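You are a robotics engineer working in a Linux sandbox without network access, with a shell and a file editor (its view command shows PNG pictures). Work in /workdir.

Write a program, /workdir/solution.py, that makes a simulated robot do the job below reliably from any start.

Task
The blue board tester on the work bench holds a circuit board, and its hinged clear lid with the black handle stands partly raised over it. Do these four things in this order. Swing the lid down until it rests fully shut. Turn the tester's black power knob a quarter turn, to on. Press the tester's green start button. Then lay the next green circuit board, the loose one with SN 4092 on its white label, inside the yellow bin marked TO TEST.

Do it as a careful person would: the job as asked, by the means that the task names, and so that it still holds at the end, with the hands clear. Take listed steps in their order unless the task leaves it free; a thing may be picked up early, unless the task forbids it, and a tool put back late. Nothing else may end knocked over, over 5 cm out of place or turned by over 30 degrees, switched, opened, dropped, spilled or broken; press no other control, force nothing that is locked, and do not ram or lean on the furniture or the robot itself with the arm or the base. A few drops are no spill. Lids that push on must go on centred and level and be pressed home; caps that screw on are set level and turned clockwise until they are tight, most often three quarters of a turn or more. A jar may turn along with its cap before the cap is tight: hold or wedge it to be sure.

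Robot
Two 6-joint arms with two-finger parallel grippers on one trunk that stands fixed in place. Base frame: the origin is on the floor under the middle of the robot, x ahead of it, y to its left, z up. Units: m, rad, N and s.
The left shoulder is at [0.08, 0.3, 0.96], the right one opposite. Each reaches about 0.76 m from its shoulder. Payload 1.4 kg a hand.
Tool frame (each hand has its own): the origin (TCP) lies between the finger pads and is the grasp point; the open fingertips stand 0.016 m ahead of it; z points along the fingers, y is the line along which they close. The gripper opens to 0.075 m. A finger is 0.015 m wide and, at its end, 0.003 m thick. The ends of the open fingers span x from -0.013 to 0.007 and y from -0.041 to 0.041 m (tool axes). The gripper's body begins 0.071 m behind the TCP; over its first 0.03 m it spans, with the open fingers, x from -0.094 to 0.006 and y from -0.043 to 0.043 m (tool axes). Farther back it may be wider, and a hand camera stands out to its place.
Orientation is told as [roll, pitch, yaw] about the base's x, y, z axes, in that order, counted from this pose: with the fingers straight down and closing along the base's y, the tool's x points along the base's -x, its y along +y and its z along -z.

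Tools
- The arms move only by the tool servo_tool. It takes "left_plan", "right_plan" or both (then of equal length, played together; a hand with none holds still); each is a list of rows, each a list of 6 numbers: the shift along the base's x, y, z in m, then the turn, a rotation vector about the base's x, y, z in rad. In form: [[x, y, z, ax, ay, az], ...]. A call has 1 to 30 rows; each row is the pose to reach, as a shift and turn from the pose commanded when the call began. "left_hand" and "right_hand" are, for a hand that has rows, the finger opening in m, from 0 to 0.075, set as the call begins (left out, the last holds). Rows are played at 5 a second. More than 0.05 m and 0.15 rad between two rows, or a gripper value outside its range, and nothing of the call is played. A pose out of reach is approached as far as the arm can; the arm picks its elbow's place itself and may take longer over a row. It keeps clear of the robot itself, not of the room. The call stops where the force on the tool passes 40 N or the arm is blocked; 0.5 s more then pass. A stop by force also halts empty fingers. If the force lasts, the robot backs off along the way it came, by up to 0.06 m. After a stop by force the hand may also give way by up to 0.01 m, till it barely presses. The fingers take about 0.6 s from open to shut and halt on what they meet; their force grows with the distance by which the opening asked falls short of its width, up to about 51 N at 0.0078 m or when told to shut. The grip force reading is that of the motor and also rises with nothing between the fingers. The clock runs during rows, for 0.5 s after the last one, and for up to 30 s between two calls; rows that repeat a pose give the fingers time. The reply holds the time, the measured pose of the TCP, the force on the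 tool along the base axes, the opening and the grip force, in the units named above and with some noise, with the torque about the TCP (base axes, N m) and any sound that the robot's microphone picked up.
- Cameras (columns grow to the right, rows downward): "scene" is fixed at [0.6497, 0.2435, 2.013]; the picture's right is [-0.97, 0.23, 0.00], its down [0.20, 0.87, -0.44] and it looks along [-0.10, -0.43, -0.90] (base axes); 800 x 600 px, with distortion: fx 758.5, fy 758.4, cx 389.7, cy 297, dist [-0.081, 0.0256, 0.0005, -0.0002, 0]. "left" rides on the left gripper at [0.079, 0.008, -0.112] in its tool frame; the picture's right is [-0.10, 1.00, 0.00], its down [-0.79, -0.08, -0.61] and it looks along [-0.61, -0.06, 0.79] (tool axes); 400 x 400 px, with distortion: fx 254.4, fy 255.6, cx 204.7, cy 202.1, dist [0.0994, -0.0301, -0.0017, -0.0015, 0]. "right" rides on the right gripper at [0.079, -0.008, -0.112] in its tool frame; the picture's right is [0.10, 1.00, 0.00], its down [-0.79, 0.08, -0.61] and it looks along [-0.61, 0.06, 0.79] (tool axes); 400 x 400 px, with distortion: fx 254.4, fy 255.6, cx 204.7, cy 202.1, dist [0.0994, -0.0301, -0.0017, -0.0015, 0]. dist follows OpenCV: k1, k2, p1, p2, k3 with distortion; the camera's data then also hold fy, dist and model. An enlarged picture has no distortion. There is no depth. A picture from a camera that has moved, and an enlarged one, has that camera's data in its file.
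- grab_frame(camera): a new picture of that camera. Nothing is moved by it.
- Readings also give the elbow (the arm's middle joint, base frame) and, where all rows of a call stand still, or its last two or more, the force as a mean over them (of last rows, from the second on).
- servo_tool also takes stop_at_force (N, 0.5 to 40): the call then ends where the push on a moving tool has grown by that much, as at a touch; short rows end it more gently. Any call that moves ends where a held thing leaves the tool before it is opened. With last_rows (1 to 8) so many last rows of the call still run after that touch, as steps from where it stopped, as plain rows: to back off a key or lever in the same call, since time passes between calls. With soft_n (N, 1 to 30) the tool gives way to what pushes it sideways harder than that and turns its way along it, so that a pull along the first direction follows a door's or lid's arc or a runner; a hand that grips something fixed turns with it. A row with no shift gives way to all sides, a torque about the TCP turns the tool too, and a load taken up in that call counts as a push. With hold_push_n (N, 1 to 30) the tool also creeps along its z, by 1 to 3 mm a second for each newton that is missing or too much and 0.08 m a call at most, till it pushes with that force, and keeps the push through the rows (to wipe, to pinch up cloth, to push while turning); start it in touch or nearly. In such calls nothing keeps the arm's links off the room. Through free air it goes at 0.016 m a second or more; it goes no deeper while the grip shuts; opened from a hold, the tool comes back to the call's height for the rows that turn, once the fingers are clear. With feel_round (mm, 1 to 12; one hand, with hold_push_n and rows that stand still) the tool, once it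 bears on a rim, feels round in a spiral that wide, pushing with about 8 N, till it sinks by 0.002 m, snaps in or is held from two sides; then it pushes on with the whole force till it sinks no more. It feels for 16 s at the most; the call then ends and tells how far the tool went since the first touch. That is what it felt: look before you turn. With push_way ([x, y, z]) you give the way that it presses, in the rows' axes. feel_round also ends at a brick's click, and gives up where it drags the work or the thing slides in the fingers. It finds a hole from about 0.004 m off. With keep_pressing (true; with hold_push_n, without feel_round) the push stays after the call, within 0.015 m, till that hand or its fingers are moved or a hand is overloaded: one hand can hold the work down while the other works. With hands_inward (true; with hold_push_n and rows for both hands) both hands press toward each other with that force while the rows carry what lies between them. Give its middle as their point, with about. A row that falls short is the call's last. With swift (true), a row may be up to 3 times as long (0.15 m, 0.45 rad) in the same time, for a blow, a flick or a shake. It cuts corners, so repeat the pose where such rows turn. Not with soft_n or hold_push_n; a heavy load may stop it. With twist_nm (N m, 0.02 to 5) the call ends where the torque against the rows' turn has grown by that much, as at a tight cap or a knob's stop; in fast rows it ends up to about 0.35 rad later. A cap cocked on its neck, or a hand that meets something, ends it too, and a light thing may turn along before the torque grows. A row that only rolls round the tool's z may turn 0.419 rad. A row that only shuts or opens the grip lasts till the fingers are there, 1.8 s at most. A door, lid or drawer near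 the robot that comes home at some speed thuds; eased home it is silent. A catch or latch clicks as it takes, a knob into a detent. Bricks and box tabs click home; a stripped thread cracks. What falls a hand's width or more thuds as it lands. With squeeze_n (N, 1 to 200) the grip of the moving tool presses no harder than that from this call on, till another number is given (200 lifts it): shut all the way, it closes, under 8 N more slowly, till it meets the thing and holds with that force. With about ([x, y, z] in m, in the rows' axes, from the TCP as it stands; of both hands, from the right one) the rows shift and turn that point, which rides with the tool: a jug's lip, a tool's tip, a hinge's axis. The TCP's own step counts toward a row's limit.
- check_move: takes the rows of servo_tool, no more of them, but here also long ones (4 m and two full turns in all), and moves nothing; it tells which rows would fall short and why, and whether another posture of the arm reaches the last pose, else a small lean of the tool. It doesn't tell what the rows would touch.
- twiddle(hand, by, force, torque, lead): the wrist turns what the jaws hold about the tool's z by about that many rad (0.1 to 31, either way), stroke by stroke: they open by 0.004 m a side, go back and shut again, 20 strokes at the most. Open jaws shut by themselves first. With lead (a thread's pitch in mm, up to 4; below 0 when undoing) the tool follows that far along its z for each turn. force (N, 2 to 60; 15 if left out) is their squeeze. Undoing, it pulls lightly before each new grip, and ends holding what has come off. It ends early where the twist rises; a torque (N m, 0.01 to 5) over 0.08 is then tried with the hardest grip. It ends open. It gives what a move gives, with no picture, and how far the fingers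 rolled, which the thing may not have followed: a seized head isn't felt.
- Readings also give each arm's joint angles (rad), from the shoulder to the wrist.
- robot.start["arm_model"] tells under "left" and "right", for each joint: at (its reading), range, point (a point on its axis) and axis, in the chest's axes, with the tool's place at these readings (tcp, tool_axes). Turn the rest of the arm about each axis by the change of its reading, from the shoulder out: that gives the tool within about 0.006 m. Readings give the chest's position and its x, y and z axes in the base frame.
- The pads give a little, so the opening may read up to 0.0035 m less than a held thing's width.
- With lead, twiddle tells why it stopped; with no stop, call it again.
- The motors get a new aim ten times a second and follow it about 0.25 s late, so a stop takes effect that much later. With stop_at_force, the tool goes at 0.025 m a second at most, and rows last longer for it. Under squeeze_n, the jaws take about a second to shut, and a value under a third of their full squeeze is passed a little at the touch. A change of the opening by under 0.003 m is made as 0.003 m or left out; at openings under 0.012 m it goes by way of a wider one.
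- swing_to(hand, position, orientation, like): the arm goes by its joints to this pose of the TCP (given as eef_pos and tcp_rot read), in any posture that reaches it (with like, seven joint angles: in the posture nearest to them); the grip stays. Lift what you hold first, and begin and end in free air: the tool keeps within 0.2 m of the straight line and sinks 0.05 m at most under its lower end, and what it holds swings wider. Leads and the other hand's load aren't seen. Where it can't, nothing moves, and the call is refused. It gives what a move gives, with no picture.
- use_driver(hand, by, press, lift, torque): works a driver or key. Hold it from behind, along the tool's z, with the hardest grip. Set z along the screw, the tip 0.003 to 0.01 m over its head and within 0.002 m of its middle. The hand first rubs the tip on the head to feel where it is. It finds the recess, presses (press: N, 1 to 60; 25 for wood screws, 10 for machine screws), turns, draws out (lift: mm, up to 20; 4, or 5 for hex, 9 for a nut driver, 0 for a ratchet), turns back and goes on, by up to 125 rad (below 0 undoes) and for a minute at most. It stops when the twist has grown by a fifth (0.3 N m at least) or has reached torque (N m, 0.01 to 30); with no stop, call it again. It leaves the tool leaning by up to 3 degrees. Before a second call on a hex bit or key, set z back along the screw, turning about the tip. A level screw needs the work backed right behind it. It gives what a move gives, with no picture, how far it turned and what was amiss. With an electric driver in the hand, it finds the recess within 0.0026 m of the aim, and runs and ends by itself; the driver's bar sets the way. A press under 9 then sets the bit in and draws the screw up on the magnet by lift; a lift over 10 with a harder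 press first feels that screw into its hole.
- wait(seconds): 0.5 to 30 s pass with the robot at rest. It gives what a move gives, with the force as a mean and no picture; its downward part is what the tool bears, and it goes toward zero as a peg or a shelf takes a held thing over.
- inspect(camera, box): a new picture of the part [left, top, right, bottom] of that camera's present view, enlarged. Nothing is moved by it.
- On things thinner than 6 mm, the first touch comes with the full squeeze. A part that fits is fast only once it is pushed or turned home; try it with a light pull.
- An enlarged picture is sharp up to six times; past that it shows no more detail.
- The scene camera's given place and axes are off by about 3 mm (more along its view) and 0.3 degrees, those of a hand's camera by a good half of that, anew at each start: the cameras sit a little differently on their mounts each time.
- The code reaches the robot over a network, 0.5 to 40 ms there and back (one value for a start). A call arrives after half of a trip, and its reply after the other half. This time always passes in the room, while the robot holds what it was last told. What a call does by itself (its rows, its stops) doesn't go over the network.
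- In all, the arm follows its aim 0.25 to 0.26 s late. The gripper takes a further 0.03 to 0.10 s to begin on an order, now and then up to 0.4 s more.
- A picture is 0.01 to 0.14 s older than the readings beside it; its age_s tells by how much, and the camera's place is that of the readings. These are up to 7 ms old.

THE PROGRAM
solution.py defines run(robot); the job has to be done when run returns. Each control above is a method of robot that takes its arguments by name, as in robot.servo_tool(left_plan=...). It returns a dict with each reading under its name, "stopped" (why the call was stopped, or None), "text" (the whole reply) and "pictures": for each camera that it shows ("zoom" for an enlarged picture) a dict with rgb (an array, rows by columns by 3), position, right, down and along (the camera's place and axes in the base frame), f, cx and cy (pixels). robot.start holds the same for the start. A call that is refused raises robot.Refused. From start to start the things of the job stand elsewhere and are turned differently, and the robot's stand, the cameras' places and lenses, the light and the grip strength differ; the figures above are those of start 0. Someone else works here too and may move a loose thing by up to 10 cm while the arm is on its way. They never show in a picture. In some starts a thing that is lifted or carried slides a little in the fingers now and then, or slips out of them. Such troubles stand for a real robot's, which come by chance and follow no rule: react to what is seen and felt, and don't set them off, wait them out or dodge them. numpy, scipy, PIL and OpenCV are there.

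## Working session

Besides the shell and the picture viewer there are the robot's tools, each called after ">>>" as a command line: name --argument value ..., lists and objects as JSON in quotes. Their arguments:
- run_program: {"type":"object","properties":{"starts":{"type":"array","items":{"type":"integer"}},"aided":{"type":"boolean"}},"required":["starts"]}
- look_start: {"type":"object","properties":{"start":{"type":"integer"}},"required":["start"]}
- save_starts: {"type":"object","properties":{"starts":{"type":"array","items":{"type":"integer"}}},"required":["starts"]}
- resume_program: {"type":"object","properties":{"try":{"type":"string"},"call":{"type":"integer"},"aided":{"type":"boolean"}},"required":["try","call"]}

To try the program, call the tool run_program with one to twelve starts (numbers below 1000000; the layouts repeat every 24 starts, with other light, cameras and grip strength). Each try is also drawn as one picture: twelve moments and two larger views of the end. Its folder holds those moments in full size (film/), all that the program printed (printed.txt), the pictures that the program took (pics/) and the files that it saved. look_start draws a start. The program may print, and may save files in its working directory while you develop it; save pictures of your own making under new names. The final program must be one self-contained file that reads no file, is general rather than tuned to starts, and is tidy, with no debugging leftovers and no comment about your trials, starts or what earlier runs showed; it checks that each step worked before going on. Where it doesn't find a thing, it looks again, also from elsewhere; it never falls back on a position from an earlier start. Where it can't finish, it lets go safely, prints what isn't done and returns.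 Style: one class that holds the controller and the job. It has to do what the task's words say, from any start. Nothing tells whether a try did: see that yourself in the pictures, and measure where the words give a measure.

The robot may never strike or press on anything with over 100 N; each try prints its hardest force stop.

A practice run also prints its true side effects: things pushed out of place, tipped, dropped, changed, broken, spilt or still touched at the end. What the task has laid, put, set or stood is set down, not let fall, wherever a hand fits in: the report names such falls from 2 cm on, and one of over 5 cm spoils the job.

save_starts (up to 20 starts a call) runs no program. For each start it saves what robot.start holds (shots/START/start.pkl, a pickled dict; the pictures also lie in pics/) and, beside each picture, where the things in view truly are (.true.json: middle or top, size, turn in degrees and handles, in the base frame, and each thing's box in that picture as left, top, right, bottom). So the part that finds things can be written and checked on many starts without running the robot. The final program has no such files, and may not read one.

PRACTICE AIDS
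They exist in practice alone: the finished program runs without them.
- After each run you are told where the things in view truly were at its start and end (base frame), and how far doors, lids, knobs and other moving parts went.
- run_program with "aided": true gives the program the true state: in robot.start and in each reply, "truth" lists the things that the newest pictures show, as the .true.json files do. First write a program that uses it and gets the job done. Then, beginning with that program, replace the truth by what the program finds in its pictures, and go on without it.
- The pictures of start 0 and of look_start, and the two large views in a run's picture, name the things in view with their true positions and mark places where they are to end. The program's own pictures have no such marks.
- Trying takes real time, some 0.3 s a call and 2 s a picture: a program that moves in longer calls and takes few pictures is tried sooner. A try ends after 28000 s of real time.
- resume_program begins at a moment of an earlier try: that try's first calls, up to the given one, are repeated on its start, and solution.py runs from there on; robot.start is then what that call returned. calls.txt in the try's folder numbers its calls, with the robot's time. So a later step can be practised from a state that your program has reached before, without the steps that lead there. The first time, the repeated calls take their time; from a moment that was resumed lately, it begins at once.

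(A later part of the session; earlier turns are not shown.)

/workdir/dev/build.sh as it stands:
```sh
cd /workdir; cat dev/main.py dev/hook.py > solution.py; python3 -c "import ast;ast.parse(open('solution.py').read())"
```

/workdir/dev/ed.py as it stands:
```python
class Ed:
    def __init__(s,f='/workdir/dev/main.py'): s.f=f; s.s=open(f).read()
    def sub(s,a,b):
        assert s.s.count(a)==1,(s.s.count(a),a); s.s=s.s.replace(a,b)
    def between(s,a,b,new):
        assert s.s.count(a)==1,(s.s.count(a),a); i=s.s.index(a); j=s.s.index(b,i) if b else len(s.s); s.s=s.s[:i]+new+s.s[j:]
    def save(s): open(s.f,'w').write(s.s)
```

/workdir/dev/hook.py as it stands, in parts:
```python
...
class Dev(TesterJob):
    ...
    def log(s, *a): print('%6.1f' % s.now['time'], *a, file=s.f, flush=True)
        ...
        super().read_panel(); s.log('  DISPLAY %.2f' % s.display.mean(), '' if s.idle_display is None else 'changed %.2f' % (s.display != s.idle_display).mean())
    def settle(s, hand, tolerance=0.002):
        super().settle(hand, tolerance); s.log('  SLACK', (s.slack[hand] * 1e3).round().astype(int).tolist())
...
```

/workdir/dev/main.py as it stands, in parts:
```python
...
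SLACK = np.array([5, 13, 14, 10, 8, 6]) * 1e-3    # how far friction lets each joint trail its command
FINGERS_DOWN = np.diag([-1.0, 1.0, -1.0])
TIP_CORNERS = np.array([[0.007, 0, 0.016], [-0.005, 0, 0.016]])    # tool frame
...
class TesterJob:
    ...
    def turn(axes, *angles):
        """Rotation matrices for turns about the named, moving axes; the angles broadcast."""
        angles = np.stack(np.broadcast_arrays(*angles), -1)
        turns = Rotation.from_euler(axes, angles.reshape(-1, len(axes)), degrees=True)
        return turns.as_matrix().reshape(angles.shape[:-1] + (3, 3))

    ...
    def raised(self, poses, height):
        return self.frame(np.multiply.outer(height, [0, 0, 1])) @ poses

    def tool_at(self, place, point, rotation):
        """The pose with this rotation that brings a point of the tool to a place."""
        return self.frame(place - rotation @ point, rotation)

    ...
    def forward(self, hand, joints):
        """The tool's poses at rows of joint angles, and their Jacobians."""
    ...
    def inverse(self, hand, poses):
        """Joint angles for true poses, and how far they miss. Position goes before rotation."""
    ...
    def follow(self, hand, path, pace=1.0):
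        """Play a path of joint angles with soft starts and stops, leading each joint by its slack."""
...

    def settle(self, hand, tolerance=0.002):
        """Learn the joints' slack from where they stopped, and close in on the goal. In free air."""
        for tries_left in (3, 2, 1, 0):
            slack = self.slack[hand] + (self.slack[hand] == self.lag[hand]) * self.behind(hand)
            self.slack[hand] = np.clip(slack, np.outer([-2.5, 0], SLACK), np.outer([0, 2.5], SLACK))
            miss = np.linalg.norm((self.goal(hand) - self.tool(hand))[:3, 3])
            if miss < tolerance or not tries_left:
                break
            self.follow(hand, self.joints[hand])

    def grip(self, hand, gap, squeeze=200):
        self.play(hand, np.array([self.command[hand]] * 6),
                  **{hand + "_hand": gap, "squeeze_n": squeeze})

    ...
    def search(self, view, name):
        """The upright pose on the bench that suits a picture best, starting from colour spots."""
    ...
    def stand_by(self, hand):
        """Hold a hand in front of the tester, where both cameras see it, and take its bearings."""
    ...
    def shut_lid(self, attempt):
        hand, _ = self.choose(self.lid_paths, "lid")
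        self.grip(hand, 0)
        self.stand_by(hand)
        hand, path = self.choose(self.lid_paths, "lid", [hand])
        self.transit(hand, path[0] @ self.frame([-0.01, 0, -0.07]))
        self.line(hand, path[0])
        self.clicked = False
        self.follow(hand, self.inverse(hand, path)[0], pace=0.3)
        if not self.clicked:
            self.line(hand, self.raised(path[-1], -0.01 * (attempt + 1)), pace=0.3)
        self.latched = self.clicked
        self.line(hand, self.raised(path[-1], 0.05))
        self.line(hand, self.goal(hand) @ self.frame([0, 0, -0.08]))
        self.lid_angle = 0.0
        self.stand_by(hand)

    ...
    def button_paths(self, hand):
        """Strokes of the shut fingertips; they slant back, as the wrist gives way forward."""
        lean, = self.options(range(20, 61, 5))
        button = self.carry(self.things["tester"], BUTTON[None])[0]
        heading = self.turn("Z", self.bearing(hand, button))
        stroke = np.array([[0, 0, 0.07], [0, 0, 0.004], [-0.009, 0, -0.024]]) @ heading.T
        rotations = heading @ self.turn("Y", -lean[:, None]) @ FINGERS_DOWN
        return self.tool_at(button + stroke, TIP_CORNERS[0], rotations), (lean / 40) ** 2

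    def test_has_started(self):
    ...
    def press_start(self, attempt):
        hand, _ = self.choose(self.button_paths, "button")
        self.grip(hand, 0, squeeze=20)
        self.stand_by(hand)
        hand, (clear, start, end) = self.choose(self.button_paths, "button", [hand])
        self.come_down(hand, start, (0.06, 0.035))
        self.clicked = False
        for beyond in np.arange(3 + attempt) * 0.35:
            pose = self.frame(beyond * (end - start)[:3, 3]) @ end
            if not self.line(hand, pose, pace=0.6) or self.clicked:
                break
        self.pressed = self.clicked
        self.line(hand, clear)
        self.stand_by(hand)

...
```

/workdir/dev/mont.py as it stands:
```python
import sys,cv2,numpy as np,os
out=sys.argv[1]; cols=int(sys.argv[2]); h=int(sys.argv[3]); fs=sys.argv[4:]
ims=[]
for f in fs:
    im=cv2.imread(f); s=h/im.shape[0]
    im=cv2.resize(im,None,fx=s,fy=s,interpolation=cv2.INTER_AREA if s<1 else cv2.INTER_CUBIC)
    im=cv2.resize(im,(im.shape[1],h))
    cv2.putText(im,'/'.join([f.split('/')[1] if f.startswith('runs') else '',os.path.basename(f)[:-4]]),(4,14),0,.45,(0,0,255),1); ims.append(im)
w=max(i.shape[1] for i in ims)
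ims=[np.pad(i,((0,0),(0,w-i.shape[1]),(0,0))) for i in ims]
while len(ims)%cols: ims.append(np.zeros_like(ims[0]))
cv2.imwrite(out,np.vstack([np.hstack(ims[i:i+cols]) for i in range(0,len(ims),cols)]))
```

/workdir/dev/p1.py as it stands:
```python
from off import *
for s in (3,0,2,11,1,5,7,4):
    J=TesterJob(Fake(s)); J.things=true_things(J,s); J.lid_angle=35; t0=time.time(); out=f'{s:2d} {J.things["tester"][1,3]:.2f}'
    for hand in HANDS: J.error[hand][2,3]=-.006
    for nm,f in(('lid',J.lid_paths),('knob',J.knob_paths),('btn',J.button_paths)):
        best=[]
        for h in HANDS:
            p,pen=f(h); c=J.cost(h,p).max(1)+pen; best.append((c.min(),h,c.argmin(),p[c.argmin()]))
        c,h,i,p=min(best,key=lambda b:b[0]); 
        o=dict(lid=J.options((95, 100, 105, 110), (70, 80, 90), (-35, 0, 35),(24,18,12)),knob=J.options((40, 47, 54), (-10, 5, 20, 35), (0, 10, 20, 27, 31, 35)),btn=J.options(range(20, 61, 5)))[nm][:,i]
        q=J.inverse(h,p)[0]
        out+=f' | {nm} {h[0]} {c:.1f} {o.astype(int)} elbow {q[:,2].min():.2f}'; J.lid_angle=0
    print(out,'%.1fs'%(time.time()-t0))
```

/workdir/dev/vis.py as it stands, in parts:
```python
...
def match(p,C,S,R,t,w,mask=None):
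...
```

```bash
cd /workdir; cat > dev/summ.py <<'EOF'
import sys,re,glob
import numpy as np
for d in sys.argv[1:]:
    L=open(d+'/log.txt').read().split('\n'); out=[]; low={}
    for l in L:
        l=re.sub(' +',' ',l).strip()
        m=re.match(r'(\S+) FIT (\d+) (\w+) (\w+) seen (\S+) m (\S+) d (\[.*?\])',l)
        if m:
            k=m[3][:2]+('h' if m[4]!='None' else 's')
            if k!='boh': low[k]=min(low.get(k,9),float(m[6]))
            else: out.append(f"{m[2]}:{m[5][1:]}/{m[6][1:]}")
            continue
        m=re.match(r'\S+ ANGLE \d+ (\w+) (\S+)',l)
        if m: out.append(f'{m[1][0].upper()}{float(m[2]):.0f}'); continue
        m=re.search(r'changed (\S+)',l)
        if m: out.append('D'+m[1][1:])
        if 'BINMOVED True' in l: out.append('BINMOVED')
        if 'ERROR False' in l: out.append('REJECT')
        m=re.match(r'(\S+) (\w) (\S+) n .* gap (\S+) (.*?) ?(\(.*)?$',l)
        if m:
            w=m[5].strip().replace('click','c').replace(', ','')
            if w: out.append(f'<{w[:60]}>')
            if m[3].startswith('grip/') and m[3][5:] in('close_in','let_go'): out.append(f'[{m[2]}{float(m[4]):.0f}]')
    print(d[5:],' '.join(out),'|',' '.join(f'{k}{v:.2f}' for k,v in low.items()), open(d+'/printed.txt').read().strip().replace('\n',' / ')[:200] if 'Trouble' in open(d+'/printed.txt').read() or 'Not done' in open(d+'/printed.txt').read() else '')
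EOF
python3 dev/summ.py runs/014_*; for s in 13 8 14; do grep -v "FIT\|ANGLE\|SLACK" runs/014_start$s/log.txt | sed 's/  */ /g' | grep -B3 "line/press_start" | sed 's/, \[0.*//' | cut -c1-150; echo; done
```

```text
014_start10 L35 <c> L-0 P0 <c> P94 P94 <cc> P94 D.28 19:.86/.78 20:.86/.76 21:.81/.83 22:.81/.83 [l16] 23:.59/.82 24:.59/.82 [l32] | tes0.97 bis1.00 teh0.79 bos0.89 
014_start12 L35 <c> L-0 P0 <c> P94 P94 <c> P94 D.29 19:.85/.78 20:.85/.78 21:.84/.79 22:.84/.80 [r17] 23:.65/.96 24:.64/.97 [r32] | tes0.98 bis0.98 teh0.81 bos0.95 
014_start13 L35 <c> L0 P0 <c> P90 P90 <c> P90 D.29 19:.78/.91 20:.78/.91 21:.68/.93 22:.68/.94 [r16] 23:.59/.97 24:.59/.93 [r32] | tes0.96 bis1.00 teh0.81 bos0.94 
014_start14 L34 <c> L-0 P0 <c> P90 P90 <c> P90 D.29 19:.85/.93 20:.85/.93 21:.82/.91 22:.82/.92 [r16] 23:.63/.91 24:.64/.99 [r32] | tes0.97 bis0.98 teh0.76 bos0.98 
014_start4 L34 <c> L-0 P2 <c> P90 P90 <c> P90 D.29 19:.86/.69 20:.86/.71 21:.85/.82 22:.85/.80 [l16] 23:.61/.73 24:.61/.73 [l32] | tes0.98 bis1.00 teh0.80 bos0.91 
014_start5 L34 <c> L-0 P0 <c> P90 P90 <c> P90 D.28 19:.78/.89 20:.78/.89 21:.73/.80 22:.73/.80 [l18] 23:.64/.87 24:.64/.96 [l32] | tes0.98 bis1.00 teh0.77 bos0.94 
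014_start6 L35 <c> L-0 P0 <c> P90 P90 <c> P90 D.28 19:.85/.91 20:.85/.91 21:.85/.95 22:.85/.95 [l16] 23:.63/.85 24:.64/.84 <['left hand out of reachapproached as far as the arm can']> [l32] | tes0.96 bis1.00 teh0.79 bos0.83 
014_start7 L35 <c> L-0 P0 <c> P90 P90 <c> P90 D.30 19:.85/.90 20:.78/.93 21:.68/.90 22:.68/.90 [r16] 23:.59/.89 24:.59/.89 [r32] | tes0.99 bis0.88 teh0.81 bos0.95 
014_start8 L34 <c> L-0 P2 <c> P90 P90 <c> P90 D.28 19:.23/.83 20:.86/.31 21:.41/.12 22:.73/.88 REJECT 25:.85/.88 26:.85/.88 27:.79/.88 28:.79/.88 [l18] 29:.61/.83 30:.61/.79 [l32] 33:.78/.94 34:.78/.94 35:.71/.93 36:.71/.93 [r17] 37:.60/.84 38:.60/.85 [r32] | tes0.98 bis0.91 teh0.75 bos0.89 
014_start9 L35 <c> L0 P0 <c> P90 P90 <c> P90 D.27 19:.78/.94 20:.78/.94 21:.75/.91 22:.75/.91 [r16] 23:.58/.97 24:.59/.90 [r32] | tes0.98 bis0.96 teh0.79 bos0.94 
 99.5 ERROR True [ -4.2 -12.3 1.9] [-0.4 1.2 1.0]
 101.9 r line/come_down n 8 p [ 634.4 -70.5 1000.7] err [-0.0 0.5 -0.7] r0.3 F [4 2 1] gap 0.0 (0.0, 90.0, -0.0
 103.6 r line/come_down n 6 p [634.0 -70.5 989.5] err [-0.4 0.5 -1.9] r0.3 F [7 2 2] gap 0.0 (0.0, 90.0, -0.0
 105.3 r line/press_start n 6 p [632.9 -71.3 984.8] err [ 6.8 3.0 21.4] r3.7 F [6 3 4] gap 0.0 (0.0, 90.0, 0.0014
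 107.3 r line/press_start n 7 p [632.9 -70.8 983.6] err [ 9.7 4.7 30.0] r5.3 F [2 1 3] gap 0.0 click (0.0, 90.0, 0.002
 109.4 r line/press_start n 8 p [ 635.8 -71.1 1059.2] err [ 1.4 -0.1 1.8] r0.5 F [1 0 0] gap 0.0 (0.0, 90.0, -0.0

 99.5 r settle/settle n 5 p [ 642.9 -162.2 999.3] err [0.5 1.1 4.0] r0.6 F [-3 -1 -1] gap 0.0 (0.0, 90.0, -0.0
 101.0 r settle/settle n 5 p [ 642.2 -164.7 996.6] err [-0.2 -1.4 1.3] r0.3 F [-8 -2 -1] gap 0.0 (0.0, 90.0, -0.0
 102.8 r line/come_down n 6 p [ 642.9 -161.8 983.9] err [ 0.5 1.5 -1.4] r0.3 F [2 1 2] gap 0.0 (0.0, 90.0, -0.0
 104.7 r line/press_start n 7 p [ 639.8 -164.0 977.7] err [ 6.1 1.4 20.4] r3.3 F [4 2 3] gap 0.0 (0.0, 90.0, 0.0001
 106.7 r line/press_start n 7 p [ 640.0 -163.4 974.7] err [ 9.4 2.7 27.2] r4.6 F [5 1 6] gap 0.0 click (0.0, 90.0, 0.0023
 108.8 r line/press_start n 8 p [ 644.5 -162.0 1054.5] err [2.1 1.3 3.2] r0.8 F [-8 -2 -3] gap 0.0 (0.0, 90.0, -0.0

 96.5 ERROR True [0.2 1.4 3.2] [ 1.9 0.1 -0.6]
 98.7 r line/come_down n 7 p [ 637.0 -161.6 996.8] err [-1.3 -1.3 -0.7] r0.3 F [6 1 1] gap 0.0 (0.0, 89.8, -0.0
 100.4 r line/come_down n 6 p [ 639.4 -159.5 990.9] err [1.1 0.8 3.4] r0.4 F [6 1 1] gap 0.0 (0.0, 89.8, -0.0
 102.1 r line/press_start n 6 p [ 637.0 -161.4 980.3] err [ 7.5 1.0 20.8] r3.1 F [4 2 3] gap 0.0 (0.0, 89.8, 0.0017
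 103.8 r line/press_start n 6 p [ 636.7 -160.2 978.8] err [10.2 3.0 29.1] r4.7 F [3 0 4] gap 0.0 click (0.0, 89.8, 0.0024
 105.9 r line/press_start n 8 p [ 637.6 -160.6 1053.0] err [-0.7 -0.3 -0.5] r0.0 F [-7 -2 -4] gap 0.0 (0.0, 89.8, -0.0
```

```bash
cd /workdir; grep -v "FIT\|ANGLE\|SLACK" runs/014_start8/log.txt | sed 's/  */ /g' | sed -n '/grip\/pick_up/,$p' | sed 's/(0.0, 90.0, -0.0, / (/; s/ r[0-9.]* F \[[^]]*\]//' | cut -c1-150 | head -42; grep -B2 -A3 "out of reach" runs/014_start6/log.txt | sed 's/  */ /g' | cut -c1-200
```

```text
 122.3 r grip/pick_up n 6 p [ 215.5 -484.3 1024.7] err [ 1.4 -0.5 5.7] gap 56.7  ([0.482, 0.104, 0.887], -73.0, 0)
 126.8 r transit/pick_up n 20 p [ 501.8 -283.5 1022.7] err [ 38.7 -387.3 22.9] gap 56.7  ([0.482, 0.104, 0.887], -73.0, 0)
 131.4 r transit/pick_up n 20 p [ 466.0 106.7 1003.7] err [2.9 2.9 3.9] gap 56.7  ([0.482, 0.104, 0.887], -73.0, 0)
 131.4 ERROR True [ 8.6 -12.8 -15.9] [-3.9 -0.4 2.3]
 134.1 r line/close_in n 7 p [509.8 119.6 956.9] err [-0.4 1.3 -7.5] gap 56.7  ([0.493, 0.164, 0.887], -65.0, 0)
 135.9 r line/close_in n 6 p [511.6 123.1 942.4] err [ 1.3 4.7 13.0] gap 56.7  ([0.498, 0.189, 0.887], -65.0, 0)
 135.9 ERROR False [ 8.6 -12.8 -15.9] [-3.9 -0.4 2.3]
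 138.3 r grip/pick_up n 6 p [508.3 133.4 941.6] err [0.5 3.6 9.8] gap 56.7  ([0.498, 0.189, 0.887], -65.0, 0)
 140.4 r line/pick_up n 8 p [ 509.5 119.2 1015.3] err [-0.8 0.9 15.9] gap 56.7  ([0.498, 0.189, 0.887], -65.0, 0)
 145.2 r transit/park n 21 p [ 543.4 -268.4 1037.0] err [329.3 215.4 18.0] gap 56.7  ([0.498, 0.189, 0.887], -65.0, 0)
 150.0 r transit/park n 21 p [ 214.0 -482.1 1020.1] err [-0.1 1.7 1.1] gap 56.7  ([0.498, 0.189, 0.887], -65.0, 0)
 154.6 l grip/pick_up n 6 p [ 213.1 482.7 1017.6] err [-1.0 -1.2 -1.4] gap 40.0  ([0.498, 0.189, 0.887], -65.0, 0)
 158.8 l transit/pick_up n 18 p [ 373.2 425.9 1016.6] err [-125.8 176.2 7.4] gap 40.0  ([0.498, 0.189, 0.887], -65.0, 0)
 162.9 l transit/pick_up n 18 p [ 501.7 248.8 1011.3] err [ 2.7 -0.9 2.1] gap 40.0  ([0.498, 0.189, 0.887], -65.0, 0)
 162.9 ERROR True [ 4.7 -4.8 -4.7] [ 4.3 0.8 -2.4]
 165.4 l line/close_in n 7 p [522.4 215.1 963.2] err [-3.4 -0.1 -3.6] gap 40.0  ([0.498, 0.189, 0.887], -65.0, 0)
 167.2 l line/close_in n 6 p [523.1 216.1 927.7] err [-2.7 0.9 -4.1] gap 40.0  ([0.498, 0.189, 0.887], -65.0, 0)
 167.2 ERROR True [ 5.2 -4.0 -6.3] [ 4.2 0.5 -2.2]
 169.8 l line/close_in n 7 p [524.5 215.2 912.5] err [-1.3 -0.1 -3.4] gap 40.0  ([0.498, 0.189, 0.887], -65.0, 0)
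 171.3 l settle/settle n 5 p [527.5 215.7 917.1] err [1.7 0.4 1.2] gap 40.0  ([0.498, 0.189, 0.887], -65.0, 0)
 172.9 l settle/settle n 5 p [523.4 214.9 912.3] err [-2.4 -0.4 -3.6] gap 40.0  ([0.498, 0.189, 0.887], -65.0, 0)
 174.4 l settle/settle n 5 p [527.8 216.3 920.0] err [2.0 1.0 4.1] gap 40.0  ([0.498, 0.189, 0.887], -65.0, 0)
 176.6 l line/close_in n 8 p [527.5 214.3 903.9] err [ 1.7 -1.0 2.0] gap 40.0  ([0.498, 0.189, 0.887], -65.0, 0)
 179.5 l grip/close_in n 6 p [527.9 214.6 902.3] err [ 2.1 -0.7 0.4] gap 17.7  ([0.503, 0.191, 0.887], -65.0, 0)
 182.0 l line/pick_up n 10 p [523.3 215.6 980.1] err [-2.5 0.3 -1.8] gap 16.1  ([0.5, 0.193, 0.951], -65.0, 15)
 192.3 l transit/put_down n 27 p [391.6 120.9 982.4] err [-2.9 1.8 -2.0] gap 16.1  ([0.418, 0.112, 0.965], 31.0, 4)
 192.3 BINMOVED False
 198.3 l transit/put_down n 5 p [394.8 119.6 977.2] err [-0.3 0.5 -1.7] gap 16.1  ([0.421, 0.11, 0.961], 31.0, 3)
 201.2 l line/put_down n 12 p [398.4 115.4 900.4] err [ 3.3 -3.7 6.5] gap 16.1  ([0.426, 0.106, 0.887], 31.0, 0)
 203.2 l grip/let_go n 6 p [396.6 116.8 895.4] err [ 1.5 -2.3 1.5] gap 31.9  ([0.426, 0.106, 0.887], 31.0, 0)
 205.5 l line/lift n 9 p [393.8 120.4 987.5] err [-1.3 1.3 -1.4] gap 31.9  ([0.425, 0.107, 0.887], 31.0, 0)
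 210.5 l transit/park n 22 p [ 213.1 482.1 1020.9] err [-1.0 -1.8 1.9] gap 31.9  ([0.425, 0.107, 0.887], 31.0, 0)
 215.8 r grip/pick_up n 6 p [ 213.1 -481.1 1019.2] err [-1.0 2.7 0.2] gap 39.7  ([0.425, 0.107, 0.887], 31.0, 0)
 220.2 r transit/pick_up n 19 p [ 458.9 -251.5 1036.3] err [ 82.7 -350.0 20.2] gap 39.7  ([0.425, 0.107, 0.887], 31.0, 0)
 224.6 r transit/pick_up n 19 p [ 378.9 101.8 1018.0] err [2.7 3.3 1.9] gap 39.7  ([0.425, 0.107, 0.887], 31.0, 0)
 224.6 ERROR True [ 11.2 -9.3 -10.1] [-4.6 1.5 2.2]
 227.2 r line/close_in n 7 p [402.5 128.7 969.4] err [2.4 3.0 2.2] gap 39.7  ([0.425, 0.107, 0.887], 31.0, 0)
 228.9 r line/close_in n 6 p [400.9 126.1 932.6] err [0.8 0.4 0.4] gap 39.7  ([0.425, 0.107, 0.887], 31.0, 0)
 228.9 ERROR True [ 8.1 -12.8 -12.3] [-4.0 1.2 2.4]
 231.4 r line/close_in n 6 p [402.2 128.7 918.9] err [2.1 3.1 2.7] gap 39.7  ([0.425, 0.107, 0.887], 31.0, 0)
 232.9 r settle/settle n 5 p [401.1 126.5 915.8] err [ 1.0 0.9 -0.4] gap 39.7  ([0.425, 0.107, 0.887], 31.0, 0)
 234.8 r line/close_in n 7 p [397.8 124.1 902.8] err [-2.3 -1.5 0.6] gap 39.7  ([0.425, 0.108, 0.887], 31.0, 0)
 151.2 SLACK [[-1, -16, -6, -1, -1, -4], [1, 10, 3, 6, 3, 3]]
 154.3 l line/put_down n 13 p [404.9 62.5 902.7] err [ 6.6 -7.0 12.3] r2.4 F [ 2 -2 6] gap 16.3 (0.0, 90.0, -0.0, [0.416, 0.101, 0.892], 155.0, 2)
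 155.6 l grip/let_go n 6 p [405.1 62.2 903.8] err [ 6.8 -7.3 13.4] r2.5 F [-1 1 0] gap 32.3 ['left hand out of reach, approached as far as the arm can'] (0.0, 90.0, -0.0, [0.417, 0.101, 0.891], 155.0,
 157.9 l line/lift n 9 p [398.1 70.2 983.8] err [-0.2 0.7 -1.6] r3.0 F [ 0 1 -1] gap 32.3 (0.0, 90.0, -0.0, [0.416, 0.103, 0.891], 154.0, 0)
 163.5 l transit/park n 25 p [ 214.6 484.8 1017.8] err [ 0.4 1.0 -1.4] r2.7 F [2 0 1] gap 32.3 (0.0, 90.0, -0.0, [0.416, 0.103, 0.891], 154.0, 0)
 164.2 FIT 25 bin None seen 1.00 m 1.00 d [-1.4 -1.0 -3.6] [0.0 0.1 0.6] at [401.2 84.4 873.6] 65.4
```

View /workdir/runs/014_start8/film.png

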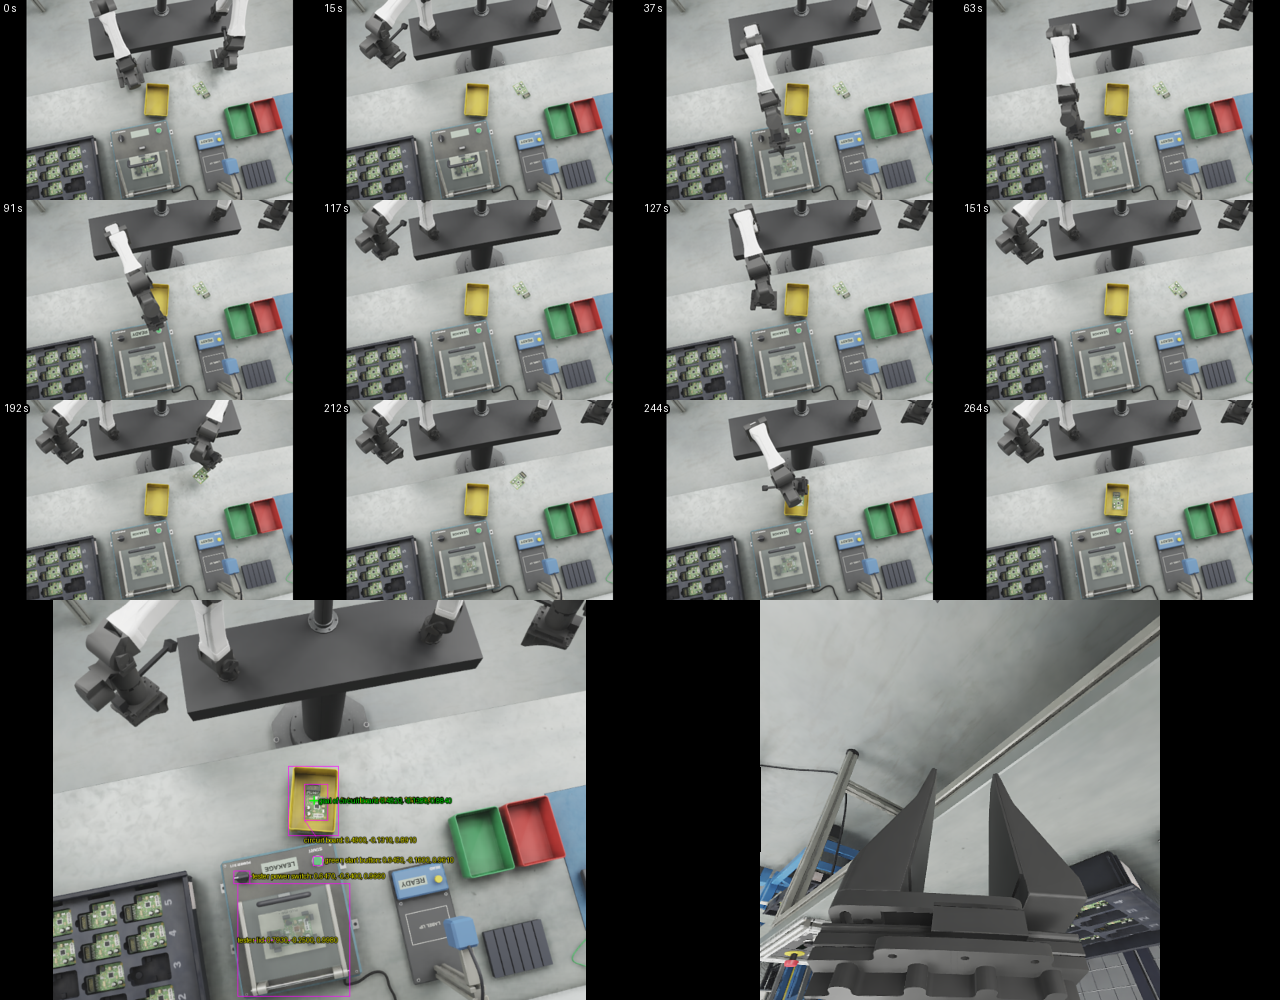

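```bash
cd /workdir; python3 - <<'EOF'
import sys; sys.path.insert(0,'dev')
from ed import Ed
e=Ed()
e.sub('''FINGERS_DOWN = ''','''STIFFNESS = np.array([80, 80, 80, 10, 10, 10])    # of the joints, in N m per rad
FINGERS_DOWN = ''')
e.sub("def settle(self, hand, tolerance=0.002):","def settle(self, hand, tolerance=0.003):")
e.sub("for tries_left in (3, 2, 1, 0):","for tries_left in (2, 1, 0):")
e.sub('''    def grip(self''','''    def bear_down(self, hand, pose, force):
        """Press down at a pose with about this force, by winding up the soft joints."""
        joints = self.inverse(hand, pose)[0]
        lever = self.forward(hand, joints)[1][0, :, 2]
        return self.follow(hand, joints - force * lever / STIFFNESS, pace=0.7)

    def grip(self''')
e.sub('''        """Strokes of the shut fingertips; they slant back, as the wrist gives way forward."""''','''        """Strokes of the shut fingertips: clear of the button, just over it, and pushing it home."""''')
e.sub('''        stroke = np.array([[0, 0, 0.07], [0, 0, 0.004], [-0.009, 0, -0.024]]) @ heading.T
        rotations = heading @ self.turn("Y", -lean[:, None]) @ FINGERS_DOWN
        return self.tool_at(button + stroke, TIP_CORNERS[0], rotations), (lean / 40) ** 2
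''','''        touch = self.tool_at(button, TIP_CORNERS[0], heading @ self.turn("Y", -lean) @ FINGERS_DOWN)
        return self.raised(touch[:, None], np.array([0.07, 0.003, -0.008])), (lean / 40) ** 2
''')
e.between('''        for beyond in np.arange(3 + attempt)''','''        self.stand_by(hand)

    # --------------------------------------------------------------- the board''','''        for force in 6 + 3 * np.arange(3 + attempt):
            if not self.bear_down(hand, end, force) or self.clicked:
                break
        self.pressed = self.clicked
        self.follow(hand, self.inverse(hand, np.array([start, clear]))[0])
''')
e.save()
h=Ed('/workdir/dev/hook.py'); h.sub("tolerance=0.002","tolerance=0.003"); h.save()
EOF
bash dev/build.sh; cd dev; python3 p1.py | head -5
```

```text
 3 -0.25 | lid r 0.8 [100  70   0  24] elbow 0.68 | knob r 3.8 [47 20 35] elbow 0.83 | btn r 2.1 [50] elbow 0.63 0.5s
 0 -0.20 | lid r 0.9 [100  70   0  24] elbow 0.59 | knob r 3.9 [54  5 31] elbow 0.61 | btn r 2.0 [55] elbow 0.82 0.5s
 2 -0.15 | lid r 1.3 [105  70   0  24] elbow 0.62 | knob r 4.2 [54  5 31] elbow 0.56 | btn r 2.9 [55] elbow 0.57 0.5s
11 -0.10 | lid r 2.0 [110  70   0  24] elbow 0.50 | knob r 5.5 [54  5 35] elbow 0.63 | btn l 3.6 [60] elbow 0.47 0.5s
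 1 0.15 | lid l 1.3 [105  70   0  24] elbow 0.62 | knob l 6.0 [54 35 35] elbow 0.35 | btn l 1.7 [50] elbow 0.81 0.5s
```

>>> run_program --starts '[16,18,19,20,21,23,37,24]' --aided true

```text
start 16: the program ran to its end; ended at 157 s after 91 calls; force stops 0; side effects: none; picture: runs/015_start16/film.png
truly, at the start (base frame, m): tester lid middle [0.812, 0.15, 1.056], turned to 35.0 degrees (shut 0.0, open 100.0); tester power switch middle [0.647, 0.06, 0.966], turned to 0.0 degrees (shut 0.0, open 90.0); green start button middle [0.645, 0.24, 0.961], slid to -0.0 (shut 0.0, open 0.004); circuit board middle [0.538, 0.377, 0.887], turned 64.0 degrees; test bin top [0.456, 0.1, 0.884], turned 112.0 degrees; to test bin middle [0.456, 0.1, 0.91], turned 112.0 degrees; circuit board middle [0.668, -0.198, 0.918], turned 179.0 degrees; circuit board middle [0.668, -0.31, 0.918], turned 180.0 degrees; circuit board middle [0.668, -0.422, 0.918], turned -180.0 degrees
truly, at the end (base frame, m): tester lid middle [0.793, 0.15, 0.998], turned to 0.0 degrees (shut 0.0, open 100.0); tester power switch middle [0.647, 0.06, 0.966], turned to 89.9 degrees (shut 0.0, open 90.0); green start button middle [0.645, 0.24, 0.961], slid to -0.0 (shut 0.0, open 0.004); circuit board middle [0.469, 0.08, 0.891], turned 23.0 degrees; test bin top [0.456, 0.1, 0.884], turned 112.0 degrees; white near button middle [0.394, -0.73, 0.904], slid to -0.0 (shut 0.0, open 0.004); black far button middle [0.394, -0.78, 0.904], slid to -0.0 (shut 0.0, open 0.004); drive switch middle [0.495, -0.735, 0.909], turned to 0.0 degrees (shut 0.0, open 90.0); clamp switch middle [0.495, -0.81, 0.909], turned to 0.0 degrees (shut 0.0, open 90.0)
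truly, parts that move: tester lid turns from 0 (shut) to 100 (open) degrees: 35 at the start, -0 to 35 on the way, 0 at the end; tester power switch turns from 0 (shut) to 90 (open) degrees: 0 at the start, 0 to 89.9 on the way, 89.9 at the end; green start button slides from 0 (shut) to 4 (open) mm: -0 at the start, -0 to 4 on the way, -0 at the end; white near button slides from 0 (shut) to 4 (open) mm: -0 at the start, -0 to -0 on the way, -0 at the end; drive switch turns from 0 (shut) to 90 (open) degrees: 0 at the start, 0 to 0 on the way, 0 at the end; clamp switch turns from 0 (shut) to 90 (open) degrees: 0 at the start, 0 to 0 on the way, 0 at the end; yellow read button slides from 0 (shut) to 4 (open) mm: -0 at the start, -0 to -0 on the way, -0 at the end; black far button slides from 0 (shut) to 4 (open) mm: -0 at the start, -0 to -0 on the way, -0 at the end
sim 156 s real 258 s

start 18: the program ran to its end; ended at 166 s after 91 calls; force stops 0; side effects: none; picture: runs/015_start18/film.png
truly, at the start (base frame, m): tester lid middle [0.812, 0.15, 1.056], turned to 35.0 degrees (shut 0.0, open 100.0); tester power switch middle [0.647, 0.06, 0.966], turned to 0.0 degrees (shut 0.0, open 90.0); green start button middle [0.645, 0.24, 0.961], slid to -0.0 (shut 0.0, open 0.004); circuit board middle [0.389, 0.466, 0.887], turned -3.0 degrees; test bin top [0.464, 0.111, 0.884], turned -34.0 degrees; to test bin middle [0.464, 0.111, 0.91], turned -34.0 degrees; circuit board middle [0.668, -0.198, 0.918], turned 179.0 degrees; circuit board middle [0.668, -0.31, 0.918], turned 180.0 degrees; circuit board middle [0.668, -0.422, 0.918], turned -180.0 degrees
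truly, at the end (base frame, m): tester lid middle [0.793, 0.15, 0.998], turned to 0.0 degrees (shut 0.0, open 100.0); tester power switch middle [0.647, 0.06, 0.966], turned to 90.0 degrees (shut 0.0, open 90.0); green start button middle [0.645, 0.24, 0.961], slid to -0.0 (shut 0.0, open 0.004); circuit board middle [0.458, 0.118, 0.891], turned -123.0 degrees; test bin top [0.464, 0.111, 0.884], turned -34.0 degrees; white near button middle [0.394, -0.73, 0.904], slid to -0.0 (shut 0.0, open 0.004); black far button middle [0.394, -0.78, 0.904], slid to -0.0 (shut 0.0, open 0.004); drive switch middle [0.495, -0.735, 0.909], turned to 0.0 degrees (shut 0.0, open 90.0); clamp switch middle [0.495, -0.81, 0.909], turned to 0.0 degrees (shut 0.0, open 90.0)
truly, parts that move: tester lid turns from 0 (shut) to 100 (open) degrees: 35 at the start, -0 to 35 on the way, 0 at the end; tester power switch turns from 0 (shut) to 90 (open) degrees: 0 at the start, 0 to 90 on the way, 90 at the end; green start button slides from 0 (shut) to 4 (open) mm: -0 at the start, -0 to 4 on the way, -0 at the end; yellow read button slides from 0 (shut) to 4 (open) mm: -0 at the start, -0 to -0 on the way, -0 at the end; white near button slides from 0 (shut) to 4 (open) mm: -0 at the start, -0 to -0 on the way, -0 at the end; black far button slides from 0 (shut) to 4 (open) mm: -0 at the start, -0 to -0 on the way, -0 at the end; drive switch turns from 0 (shut) to 90 (open) degrees: 0 at the start, 0 to 0 on the way, 0 at the end; clamp switch turns from 0 (shut) to 90 (open) degrees: 0 at the start, 0 to 0 on the way, 0 at the end
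sim 165 s real 266 s

start 19: the program ran to its end; ended at 116 s after 59 calls; force stops 0; side effects: none; picture: runs/015_start19/film.png
truly, at the start (base frame, m): tester lid middle [0.812, -0.1, 1.056], turned to 35.0 degrees (shut 0.0, open 100.0); tester power switch middle [0.647, -0.19, 0.966], turned to 0.0 degrees (shut 0.0, open 90.0); green start button middle [0.645, -0.01, 0.961], slid to -0.0 (shut 0.0, open 0.004); circuit board middle [0.374, -0.186, 0.887], turned 136.0 degrees; test bin top [0.423, -0.493, 0.884], turned 151.0 degrees; to test bin middle [0.423, -0.493, 0.91], turned 151.0 degrees; passed bin middle [0.68, 0.4, 0.91], turned -180.0 degrees; circuit board middle [0.668, -0.448, 0.918], turned 179.0 degrees; yellow read button middle [0.745, 0.272, 0.914], slid to -0.0 (shut 0.0, open 0.004)
truly, at the end (base frame, m): tester lid middle [0.793, -0.1, 0.998], turned to -0.0 degrees (shut 0.0, open 100.0); tester power switch middle [0.647, -0.19, 0.966], turned to 0.0 degrees (shut 0.0, open 90.0); green start button middle [0.645, -0.01, 0.961], slid to -0.0 (shut 0.0, open 0.004); circuit board middle [0.374, -0.186, 0.887], turned 136.0 degrees; test bin top [0.423, -0.493, 0.884], turned 151.0 degrees; to test bin middle [0.423, -0.493, 0.91], turned 151.0 degrees
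truly, parts that move: tester lid turns from 0 (shut) to 100 (open) degrees: 35 at the start, -0 to 35 on the way, -0 at the end; tester power switch turns from 0 (shut) to 90 (open) degrees: 0 at the start, 0 to 0 on the way, 0 at the end; green start button slides from 0 (shut) to 4 (open) mm: -0 at the start, -0 to -0 on the way, -0 at the end; yellow read button slides from 0 (shut) to 4 (open) mm: -0 at the start, -0 to -0 on the way, -0 at the end
Not done: shut the lid; turn the power knob on; press the start button; lay the board in the bin.
sim 116 s real 197 s

start 20: the program ran to its end; ended at 114 s after 59 calls; force stops 0; side effects: none; picture: runs/015_start20/film.png
truly, at the start (base frame, m): tester lid middle [0.812, -0.1, 1.056], turned to 35.0 degrees (shut 0.0, open 100.0); tester power switch middle [0.647, -0.19, 0.966], turned to 0.0 degrees (shut 0.0, open 90.0); green start button middle [0.645, -0.01, 0.961], slid to -0.0 (shut 0.0, open 0.004); circuit board middle [0.428, -0.017, 0.887], turned -3.0 degrees; test bin top [0.466, -0.389, 0.884], turned 33.0 degrees; to test bin middle [0.466, -0.389, 0.91], turned 33.0 degrees; passed bin middle [0.68, 0.4, 0.91], turned -180.0 degrees; circuit board middle [0.668, -0.448, 0.918], turned 179.0 degrees; yellow read button middle [0.745, 0.272, 0.914], slid to -0.0 (shut 0.0, open 0.004); rework bin middle [0.68, 0.535, 0.91], turned -180.0 degrees
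truly, at the end (base frame, m): tester lid middle [0.793, -0.1, 0.998], turned to -0.0 degrees (shut 0.0, open 100.0); tester power switch middle [0.647, -0.19, 0.966], turned to 0.0 degrees (shut 0.0, open 90.0); green start button middle [0.645, -0.01, 0.961], slid to -0.0 (shut 0.0, open 0.004); circuit board middle [0.428, -0.017, 0.887], turned -3.0 degrees; test bin top [0.466, -0.389, 0.884], turned 33.0 degrees; to test bin middle [0.466, -0.389, 0.91], turned 33.0 degrees
truly, parts that move: tester lid turns from 0 (shut) to 100 (open) degrees: 35 at the start, -0 to 35 on the way, -0 at the end; tester power switch turns from 0 (shut) to 90 (open) degrees: 0 at the start, 0 to 0 on the way, 0 at the end; green start button slides from 0 (shut) to 4 (open) mm: -0 at the start, -0 to -0 on the way, -0 at the end; yellow read button slides from 0 (shut) to 4 (open) mm: -0 at the start, -0 to -0 on the way, -0 at the end
Not done: shut the lid; turn the power knob on; press the start button; lay the board in the bin.
sim 114 s real 174 s

start 21: the program ran to its end; ended at 170 s after 93 calls; force stops 0; side effects: none; picture: runs/015_start21/film.png
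truly, at the start (base frame, m): tester lid middle [0.812, 0.35, 1.056], turned to 35.0 degrees (shut 0.0, open 100.0); tester power switch middle [0.647, 0.26, 0.966], turned to 0.0 degrees (shut 0.0, open 90.0); green start button middle [0.645, 0.44, 0.961], slid to -0.0 (shut 0.0, open 0.004); circuit board middle [0.432, 0.202, 0.887], turned 81.0 degrees; test bin top [0.477, 0.051, 0.884], turned 82.0 degrees; to test bin middle [0.477, 0.051, 0.91], turned 82.0 degrees; circuit board middle [0.668, -0.222, 0.918], turned -180.0 degrees; circuit board middle [0.668, -0.334, 0.918], turned -180.0 degrees; circuit board middle [0.668, -0.11, 0.918], turned 180.0 degrees; circuit board middle [0.668, 0.002, 0.918], turned 179.0 degrees
truly, at the end (base frame, m): tester lid middle [0.793, 0.35, 0.998], turned to -0.0 degrees (shut 0.0, open 100.0); tester power switch middle [0.647, 0.26, 0.966], turned to 89.9 degrees (shut 0.0, open 90.0); green start button middle [0.645, 0.44, 0.961], slid to -0.0 (shut 0.0, open 0.004); circuit board middle [0.477, 0.051, 0.891], turned 173.0 degrees; test bin top [0.477, 0.051, 0.884], turned 82.0 degrees; white near button middle [0.394, -0.53, 0.904], slid to -0.0 (shut 0.0, open 0.004); black far button middle [0.394, -0.58, 0.904], slid to -0.0 (shut 0.0, open 0.004); red stop button middle [0.405, -0.695, 0.918], slid to 0.0 (shut 0.0, open 0.007); drive switch middle [0.495, -0.535, 0.909], turned to 0.0 degrees (shut 0.0, open 90.0)
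truly, parts that move: tester lid turns from 0 (shut) to 100 (open) degrees: 35 at the start, -0 to 35 on the way, -0 at the end; tester power switch turns from 0 (shut) to 90 (open) degrees: 0 at the start, 0 to 89.9 on the way, 89.9 at the end; green start button slides from 0 (shut) to 4 (open) mm: -0 at the start, -0 to 4 on the way, -0 at the end; yellow read button slides from 0 (shut) to 4 (open) mm: -0 at the start, -0 to -0 on the way, -0 at the end; white near button slides from 0 (shut) to 4 (open) mm: -0 at the start, -0 to -0 on the way, -0 at the end; black far button slides from 0 (shut) to 4 (open) mm: -0 at the start, -0 to -0 on the way, -0 at the end; red stop button slides from 0 (shut) to 7 (open) mm: 0 at the start, 0 to 0 on the way, 0 at the end; drive switch turns from 0 (shut) to 90 (open) degrees: 0 at the start, 0 to 0 on the way, 0 at the end
sim 169 s real 290 s

start 23: the program ran to its end; ended at 114 s after 59 calls; force stops 0; side effects: none; picture: runs/015_start23/film.png
truly, at the start (base frame, m): tester lid middle [0.812, -0.1, 1.056], turned to 35.0 degrees (shut 0.0, open 100.0); tester power switch middle [0.647, -0.19, 0.966], turned to 0.0 degrees (shut 0.0, open 90.0); green start button middle [0.645, -0.01, 0.961], slid to -0.0 (shut 0.0, open 0.004); circuit board middle [0.54, -0.002, 0.887], turned 119.0 degrees; test bin top [0.414, -0.184, 0.884], turned 48.0 degrees; to test bin middle [0.414, -0.184, 0.91], turned 48.0 degrees; circuit board middle [0.668, -0.448, 0.918], turned 179.0 degrees; passed bin middle [0.68, 0.4, 0.91], turned -180.0 degrees; circuit board middle [0.668, -0.56, 0.918], turned 180.0 degrees
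truly, at the end (base frame, m): tester lid middle [0.793, -0.1, 0.998], turned to 0.0 degrees (shut 0.0, open 100.0); tester power switch middle [0.647, -0.19, 0.966], turned to 0.0 degrees (shut 0.0, open 90.0); green start button middle [0.645, -0.01, 0.961], slid to -0.0 (shut 0.0, open 0.004); circuit board middle [0.54, -0.002, 0.887], turned 119.0 degrees; test bin top [0.414, -0.184, 0.884], turned 48.0 degrees; to test bin middle [0.414, -0.184, 0.91], turned 48.0 degrees
truly, parts that move: tester lid turns from 0 (shut) to 100 (open) degrees: 35 at the start, -0 to 35 on the way, 0 at the end; tester power switch turns from 0 (shut) to 90 (open) degrees: 0 at the start, 0 to 0 on the way, 0 at the end; green start button slides from 0 (shut) to 4 (open) mm: -0 at the start, -0 to -0 on the way, -0 at the end; yellow read button slides from 0 (shut) to 4 (open) mm: -0 at the start, -0 to -0 on the way, -0 at the end
Not done: shut the lid; turn the power knob on; press the start button; lay the board in the bin.
sim 114 s real 187 s

start 37: the program ran to its end; ended at 189 s after 105 calls; force stops 0; side effects: none; picture: runs/015_start37/film.png
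truly, at the start (base frame, m): tester lid middle [0.812, -0.15, 1.056], turned to 35.0 degrees (shut 0.0, open 100.0); tester power switch middle [0.647, -0.24, 0.966], turned to 0.0 degrees (shut 0.0, open 90.0); green start button middle [0.645, -0.06, 0.961], slid to -0.0 (shut 0.0, open 0.004); circuit board middle [0.452, -0.045, 0.887], turned 63.0 degrees; test bin top [0.459, -0.219, 0.884], turned -26.0 degrees; to test bin middle [0.459, -0.219, 0.91], turned -26.0 degrees; passed bin middle [0.68, 0.35, 0.91], turned -180.0 degrees; circuit board middle [0.668, -0.498, 0.918], turned 179.0 degrees; rework bin middle [0.68, 0.485, 0.91], turned -180.0 degrees
truly, at the end (base frame, m): tester lid middle [0.793, -0.15, 0.998], turned to 0.0 degrees (shut 0.0, open 100.0); tester power switch middle [0.647, -0.24, 0.966], turned to 90.0 degrees (shut 0.0, open 90.0); green start button middle [0.645, -0.06, 0.961], slid to -0.0 (shut 0.0, open 0.004); circuit board middle [0.473, -0.223, 0.891], turned 64.0 degrees; test bin top [0.459, -0.219, 0.884], turned -26.0 degrees; to test bin middle [0.459, -0.219, 0.91], turned -26.0 degrees
truly, parts that move: tester lid turns from 0 (shut) to 100 (open) degrees: 35 at the start, -0 to 35 on the way, 0 at the end; tester power switch turns from 0 (shut) to 90 (open) degrees: 0 at the start, 0 to 90 on the way, 90 at the end; green start button slides from 0 (shut) to 4 (open) mm: -0 at the start, -0 to 4 on the way, -0 at the end; yellow read button slides from 0 (shut) to 4 (open) mm: -0 at the start, -0 to -0 on the way, -0 at the end
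sim 188 s real 325 s

start 24: the program ran to its end; ended at 160 s after 90 calls; force stops 0; side effects: none; picture: runs/015_start24/film.png
truly, at the start (base frame, m): tester lid middle [0.812, -0.2, 1.056], turned to 35.0 degrees (shut 0.0, open 100.0); tester power switch middle [0.647, -0.29, 0.966], turned to 0.0 degrees (shut 0.0, open 90.0); green start button middle [0.645, -0.11, 0.961], slid to -0.0 (shut 0.0, open 0.004); circuit board middle [0.455, -0.08, 0.887], turned 148.0 degrees; test bin top [0.489, -0.267, 0.884], turned -21.0 degrees; to test bin middle [0.489, -0.267, 0.91], turned -21.0 degrees; rework bin middle [0.68, 0.435, 0.91], turned -180.0 degrees; circuit board middle [0.668, -0.548, 0.918], turned 179.0 degrees
truly, at the end (base frame, m): tester lid middle [0.793, -0.2, 0.998], turned to 0.0 degrees (shut 0.0, open 100.0); tester power switch middle [0.647, -0.29, 0.966], turned to 90.0 degrees (shut 0.0, open 90.0); green start button middle [0.645, -0.11, 0.961], slid to -0.0 (shut 0.0, open 0.004); circuit board middle [0.48, -0.272, 0.891], turned -110.0 degrees; test bin top [0.489, -0.267, 0.884], turned -21.0 degrees; to test bin middle [0.489, -0.267, 0.91], turned -21.0 degrees
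truly, parts that move: tester lid turns from 0 (shut) to 100 (open) degrees: 35 at the start, -0 to 35 on the way, 0 at the end; tester power switch turns from 0 (shut) to 90 (open) degrees: 0 at the start, 0 to 90 on the way, 90 at the end; green start button slides from 0 (shut) to 4 (open) mm: -0 at the start, -0 to 4 on the way, -0 at the end; yellow read button slides from 0 (shut) to 4 (open) mm: -0 at the start, -0 to -0 on the way, -0 at the end
sim 159 s real 258 s
```

```bash
cd /workdir; python3 dev/summ.py runs/015_* | cut -c1-330; grep ANGLE runs/015_start{19,20,23}/log.txt | cut -c10-; python3 dev/mont.py dev/m.png 3 500 runs/015_start{19,20,23}/fit_06_lid.jpg runs/015_start{19,20,23}/fit_05_tester.jpg
```

```text
015_start16 L35 <c> L-0 P0 <c> P88 P88 <c> P88 D.29 19:.86/.78 20:.86/.76 21:.80/.89 22:.80/.89 [l16] 23:.57/.85 24:.58/.87 [l32] | tes0.97 bis1.00 teh0.77 bos0.81 
015_start18 L34 <c> L-0 P0 <c> P88 P88 <c> P88 D.29 19:.78/.93 20:.78/.91 21:.65/.99 22:.65/.99 [l18] 23:.53/.93 24:.54/.95 [l32] | tes0.97 bis1.00 teh0.79 bos0.98 
015_start19 L35 <c> L5 L5 L5 L5 | tes0.96 bis1.00 teh0.88 Not done: shut the lid; turn the power knob on; press the start button; lay the board in the bin. / sim 116 s real 197 s
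015_start20 L34 <c> L5 L5 L5 L6 | tes0.97 bis0.96 teh0.87 Not done: shut the lid; turn the power knob on; press the start button; lay the board in the bin. / sim 114 s real 174 s
015_start21 L34 <c> L0 P2 <c> P90 P90 <c> P90 D.18 19:.85/.91 20:.85/.91 21:.85/.86 22:.85/.86 [l16] 23:.65/.87 24:.65/.93 [l32] | tes0.92 bis0.95 teh0.76 bos0.95 
015_start23 L34 <c> L5 L4 L5 L4 | tes0.95 bis1.00 teh0.87 Not done: shut the lid; turn the power knob on; press the start button; lay the board in the bin. / sim 114 s real 187 s
015_start24 L35 <c> L-0 P0 <c> P90 P90 <c> P90 D.29 19:.85/.84 20:.85/.83 21:.85/.89 22:.85/.88 [r16] 23:.62/.88 24:.64/.76 [r32] | tes0.97 bis0.95 teh0.77 bos0.93 
015_start37 L35 <c> L0 P-4 <c> P90 P90 <c> P90 D.28 19:.85/.92 20:.85/.93 21:.70/.22 22:.41/.74 REJECT 25:.85/.92 26:.85/.93 27:.73/.91 28:.73/.92 [r16] 29:.60/.87 30:.60/.85 [r32] | tes0.92 bis0.96 teh0.77 bos0.93 
start19/log.txt:  13.6   ANGLE 3 lid 35.0 score 1.02
start19/log.txt:  45.8   ANGLE 6 lid 5.0 score 1.58
start19/log.txt:  67.0   ANGLE 8 lid 5.0 score 1.54
start19/log.txt:  88.5   ANGLE 10 lid 5.0 score 1.53
start19/log.txt: 109.5   ANGLE 12 lid 5.0 score 1.60
start20/log.txt:  13.6   ANGLE 3 lid 34.5 score 0.79
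start20/log.txt:  45.9   ANGLE 6 lid 5.0 score 1.76
start20/log.txt:  66.2   ANGLE 8 lid 5.0 score 1.82
start20/log.txt:  86.8   ANGLE 10 lid 5.0 score 1.80
start20/log.txt: 107.0   ANGLE 12 lid 5.5 score 1.78
start23/log.txt:  13.6   ANGLE 3 lid 34.5 score 1.04
start23/log.txt:  45.1   ANGLE 6 lid 5.0 score 1.50
start23/log.txt:  65.6   ANGLE 8 lid 4.5 score 1.49
start23/log.txt:  86.4   ANGLE 10 lid 5.0 score 1.56
start23/log.txt: 107.8   ANGLE 12 lid 4.5 score 1.56
```

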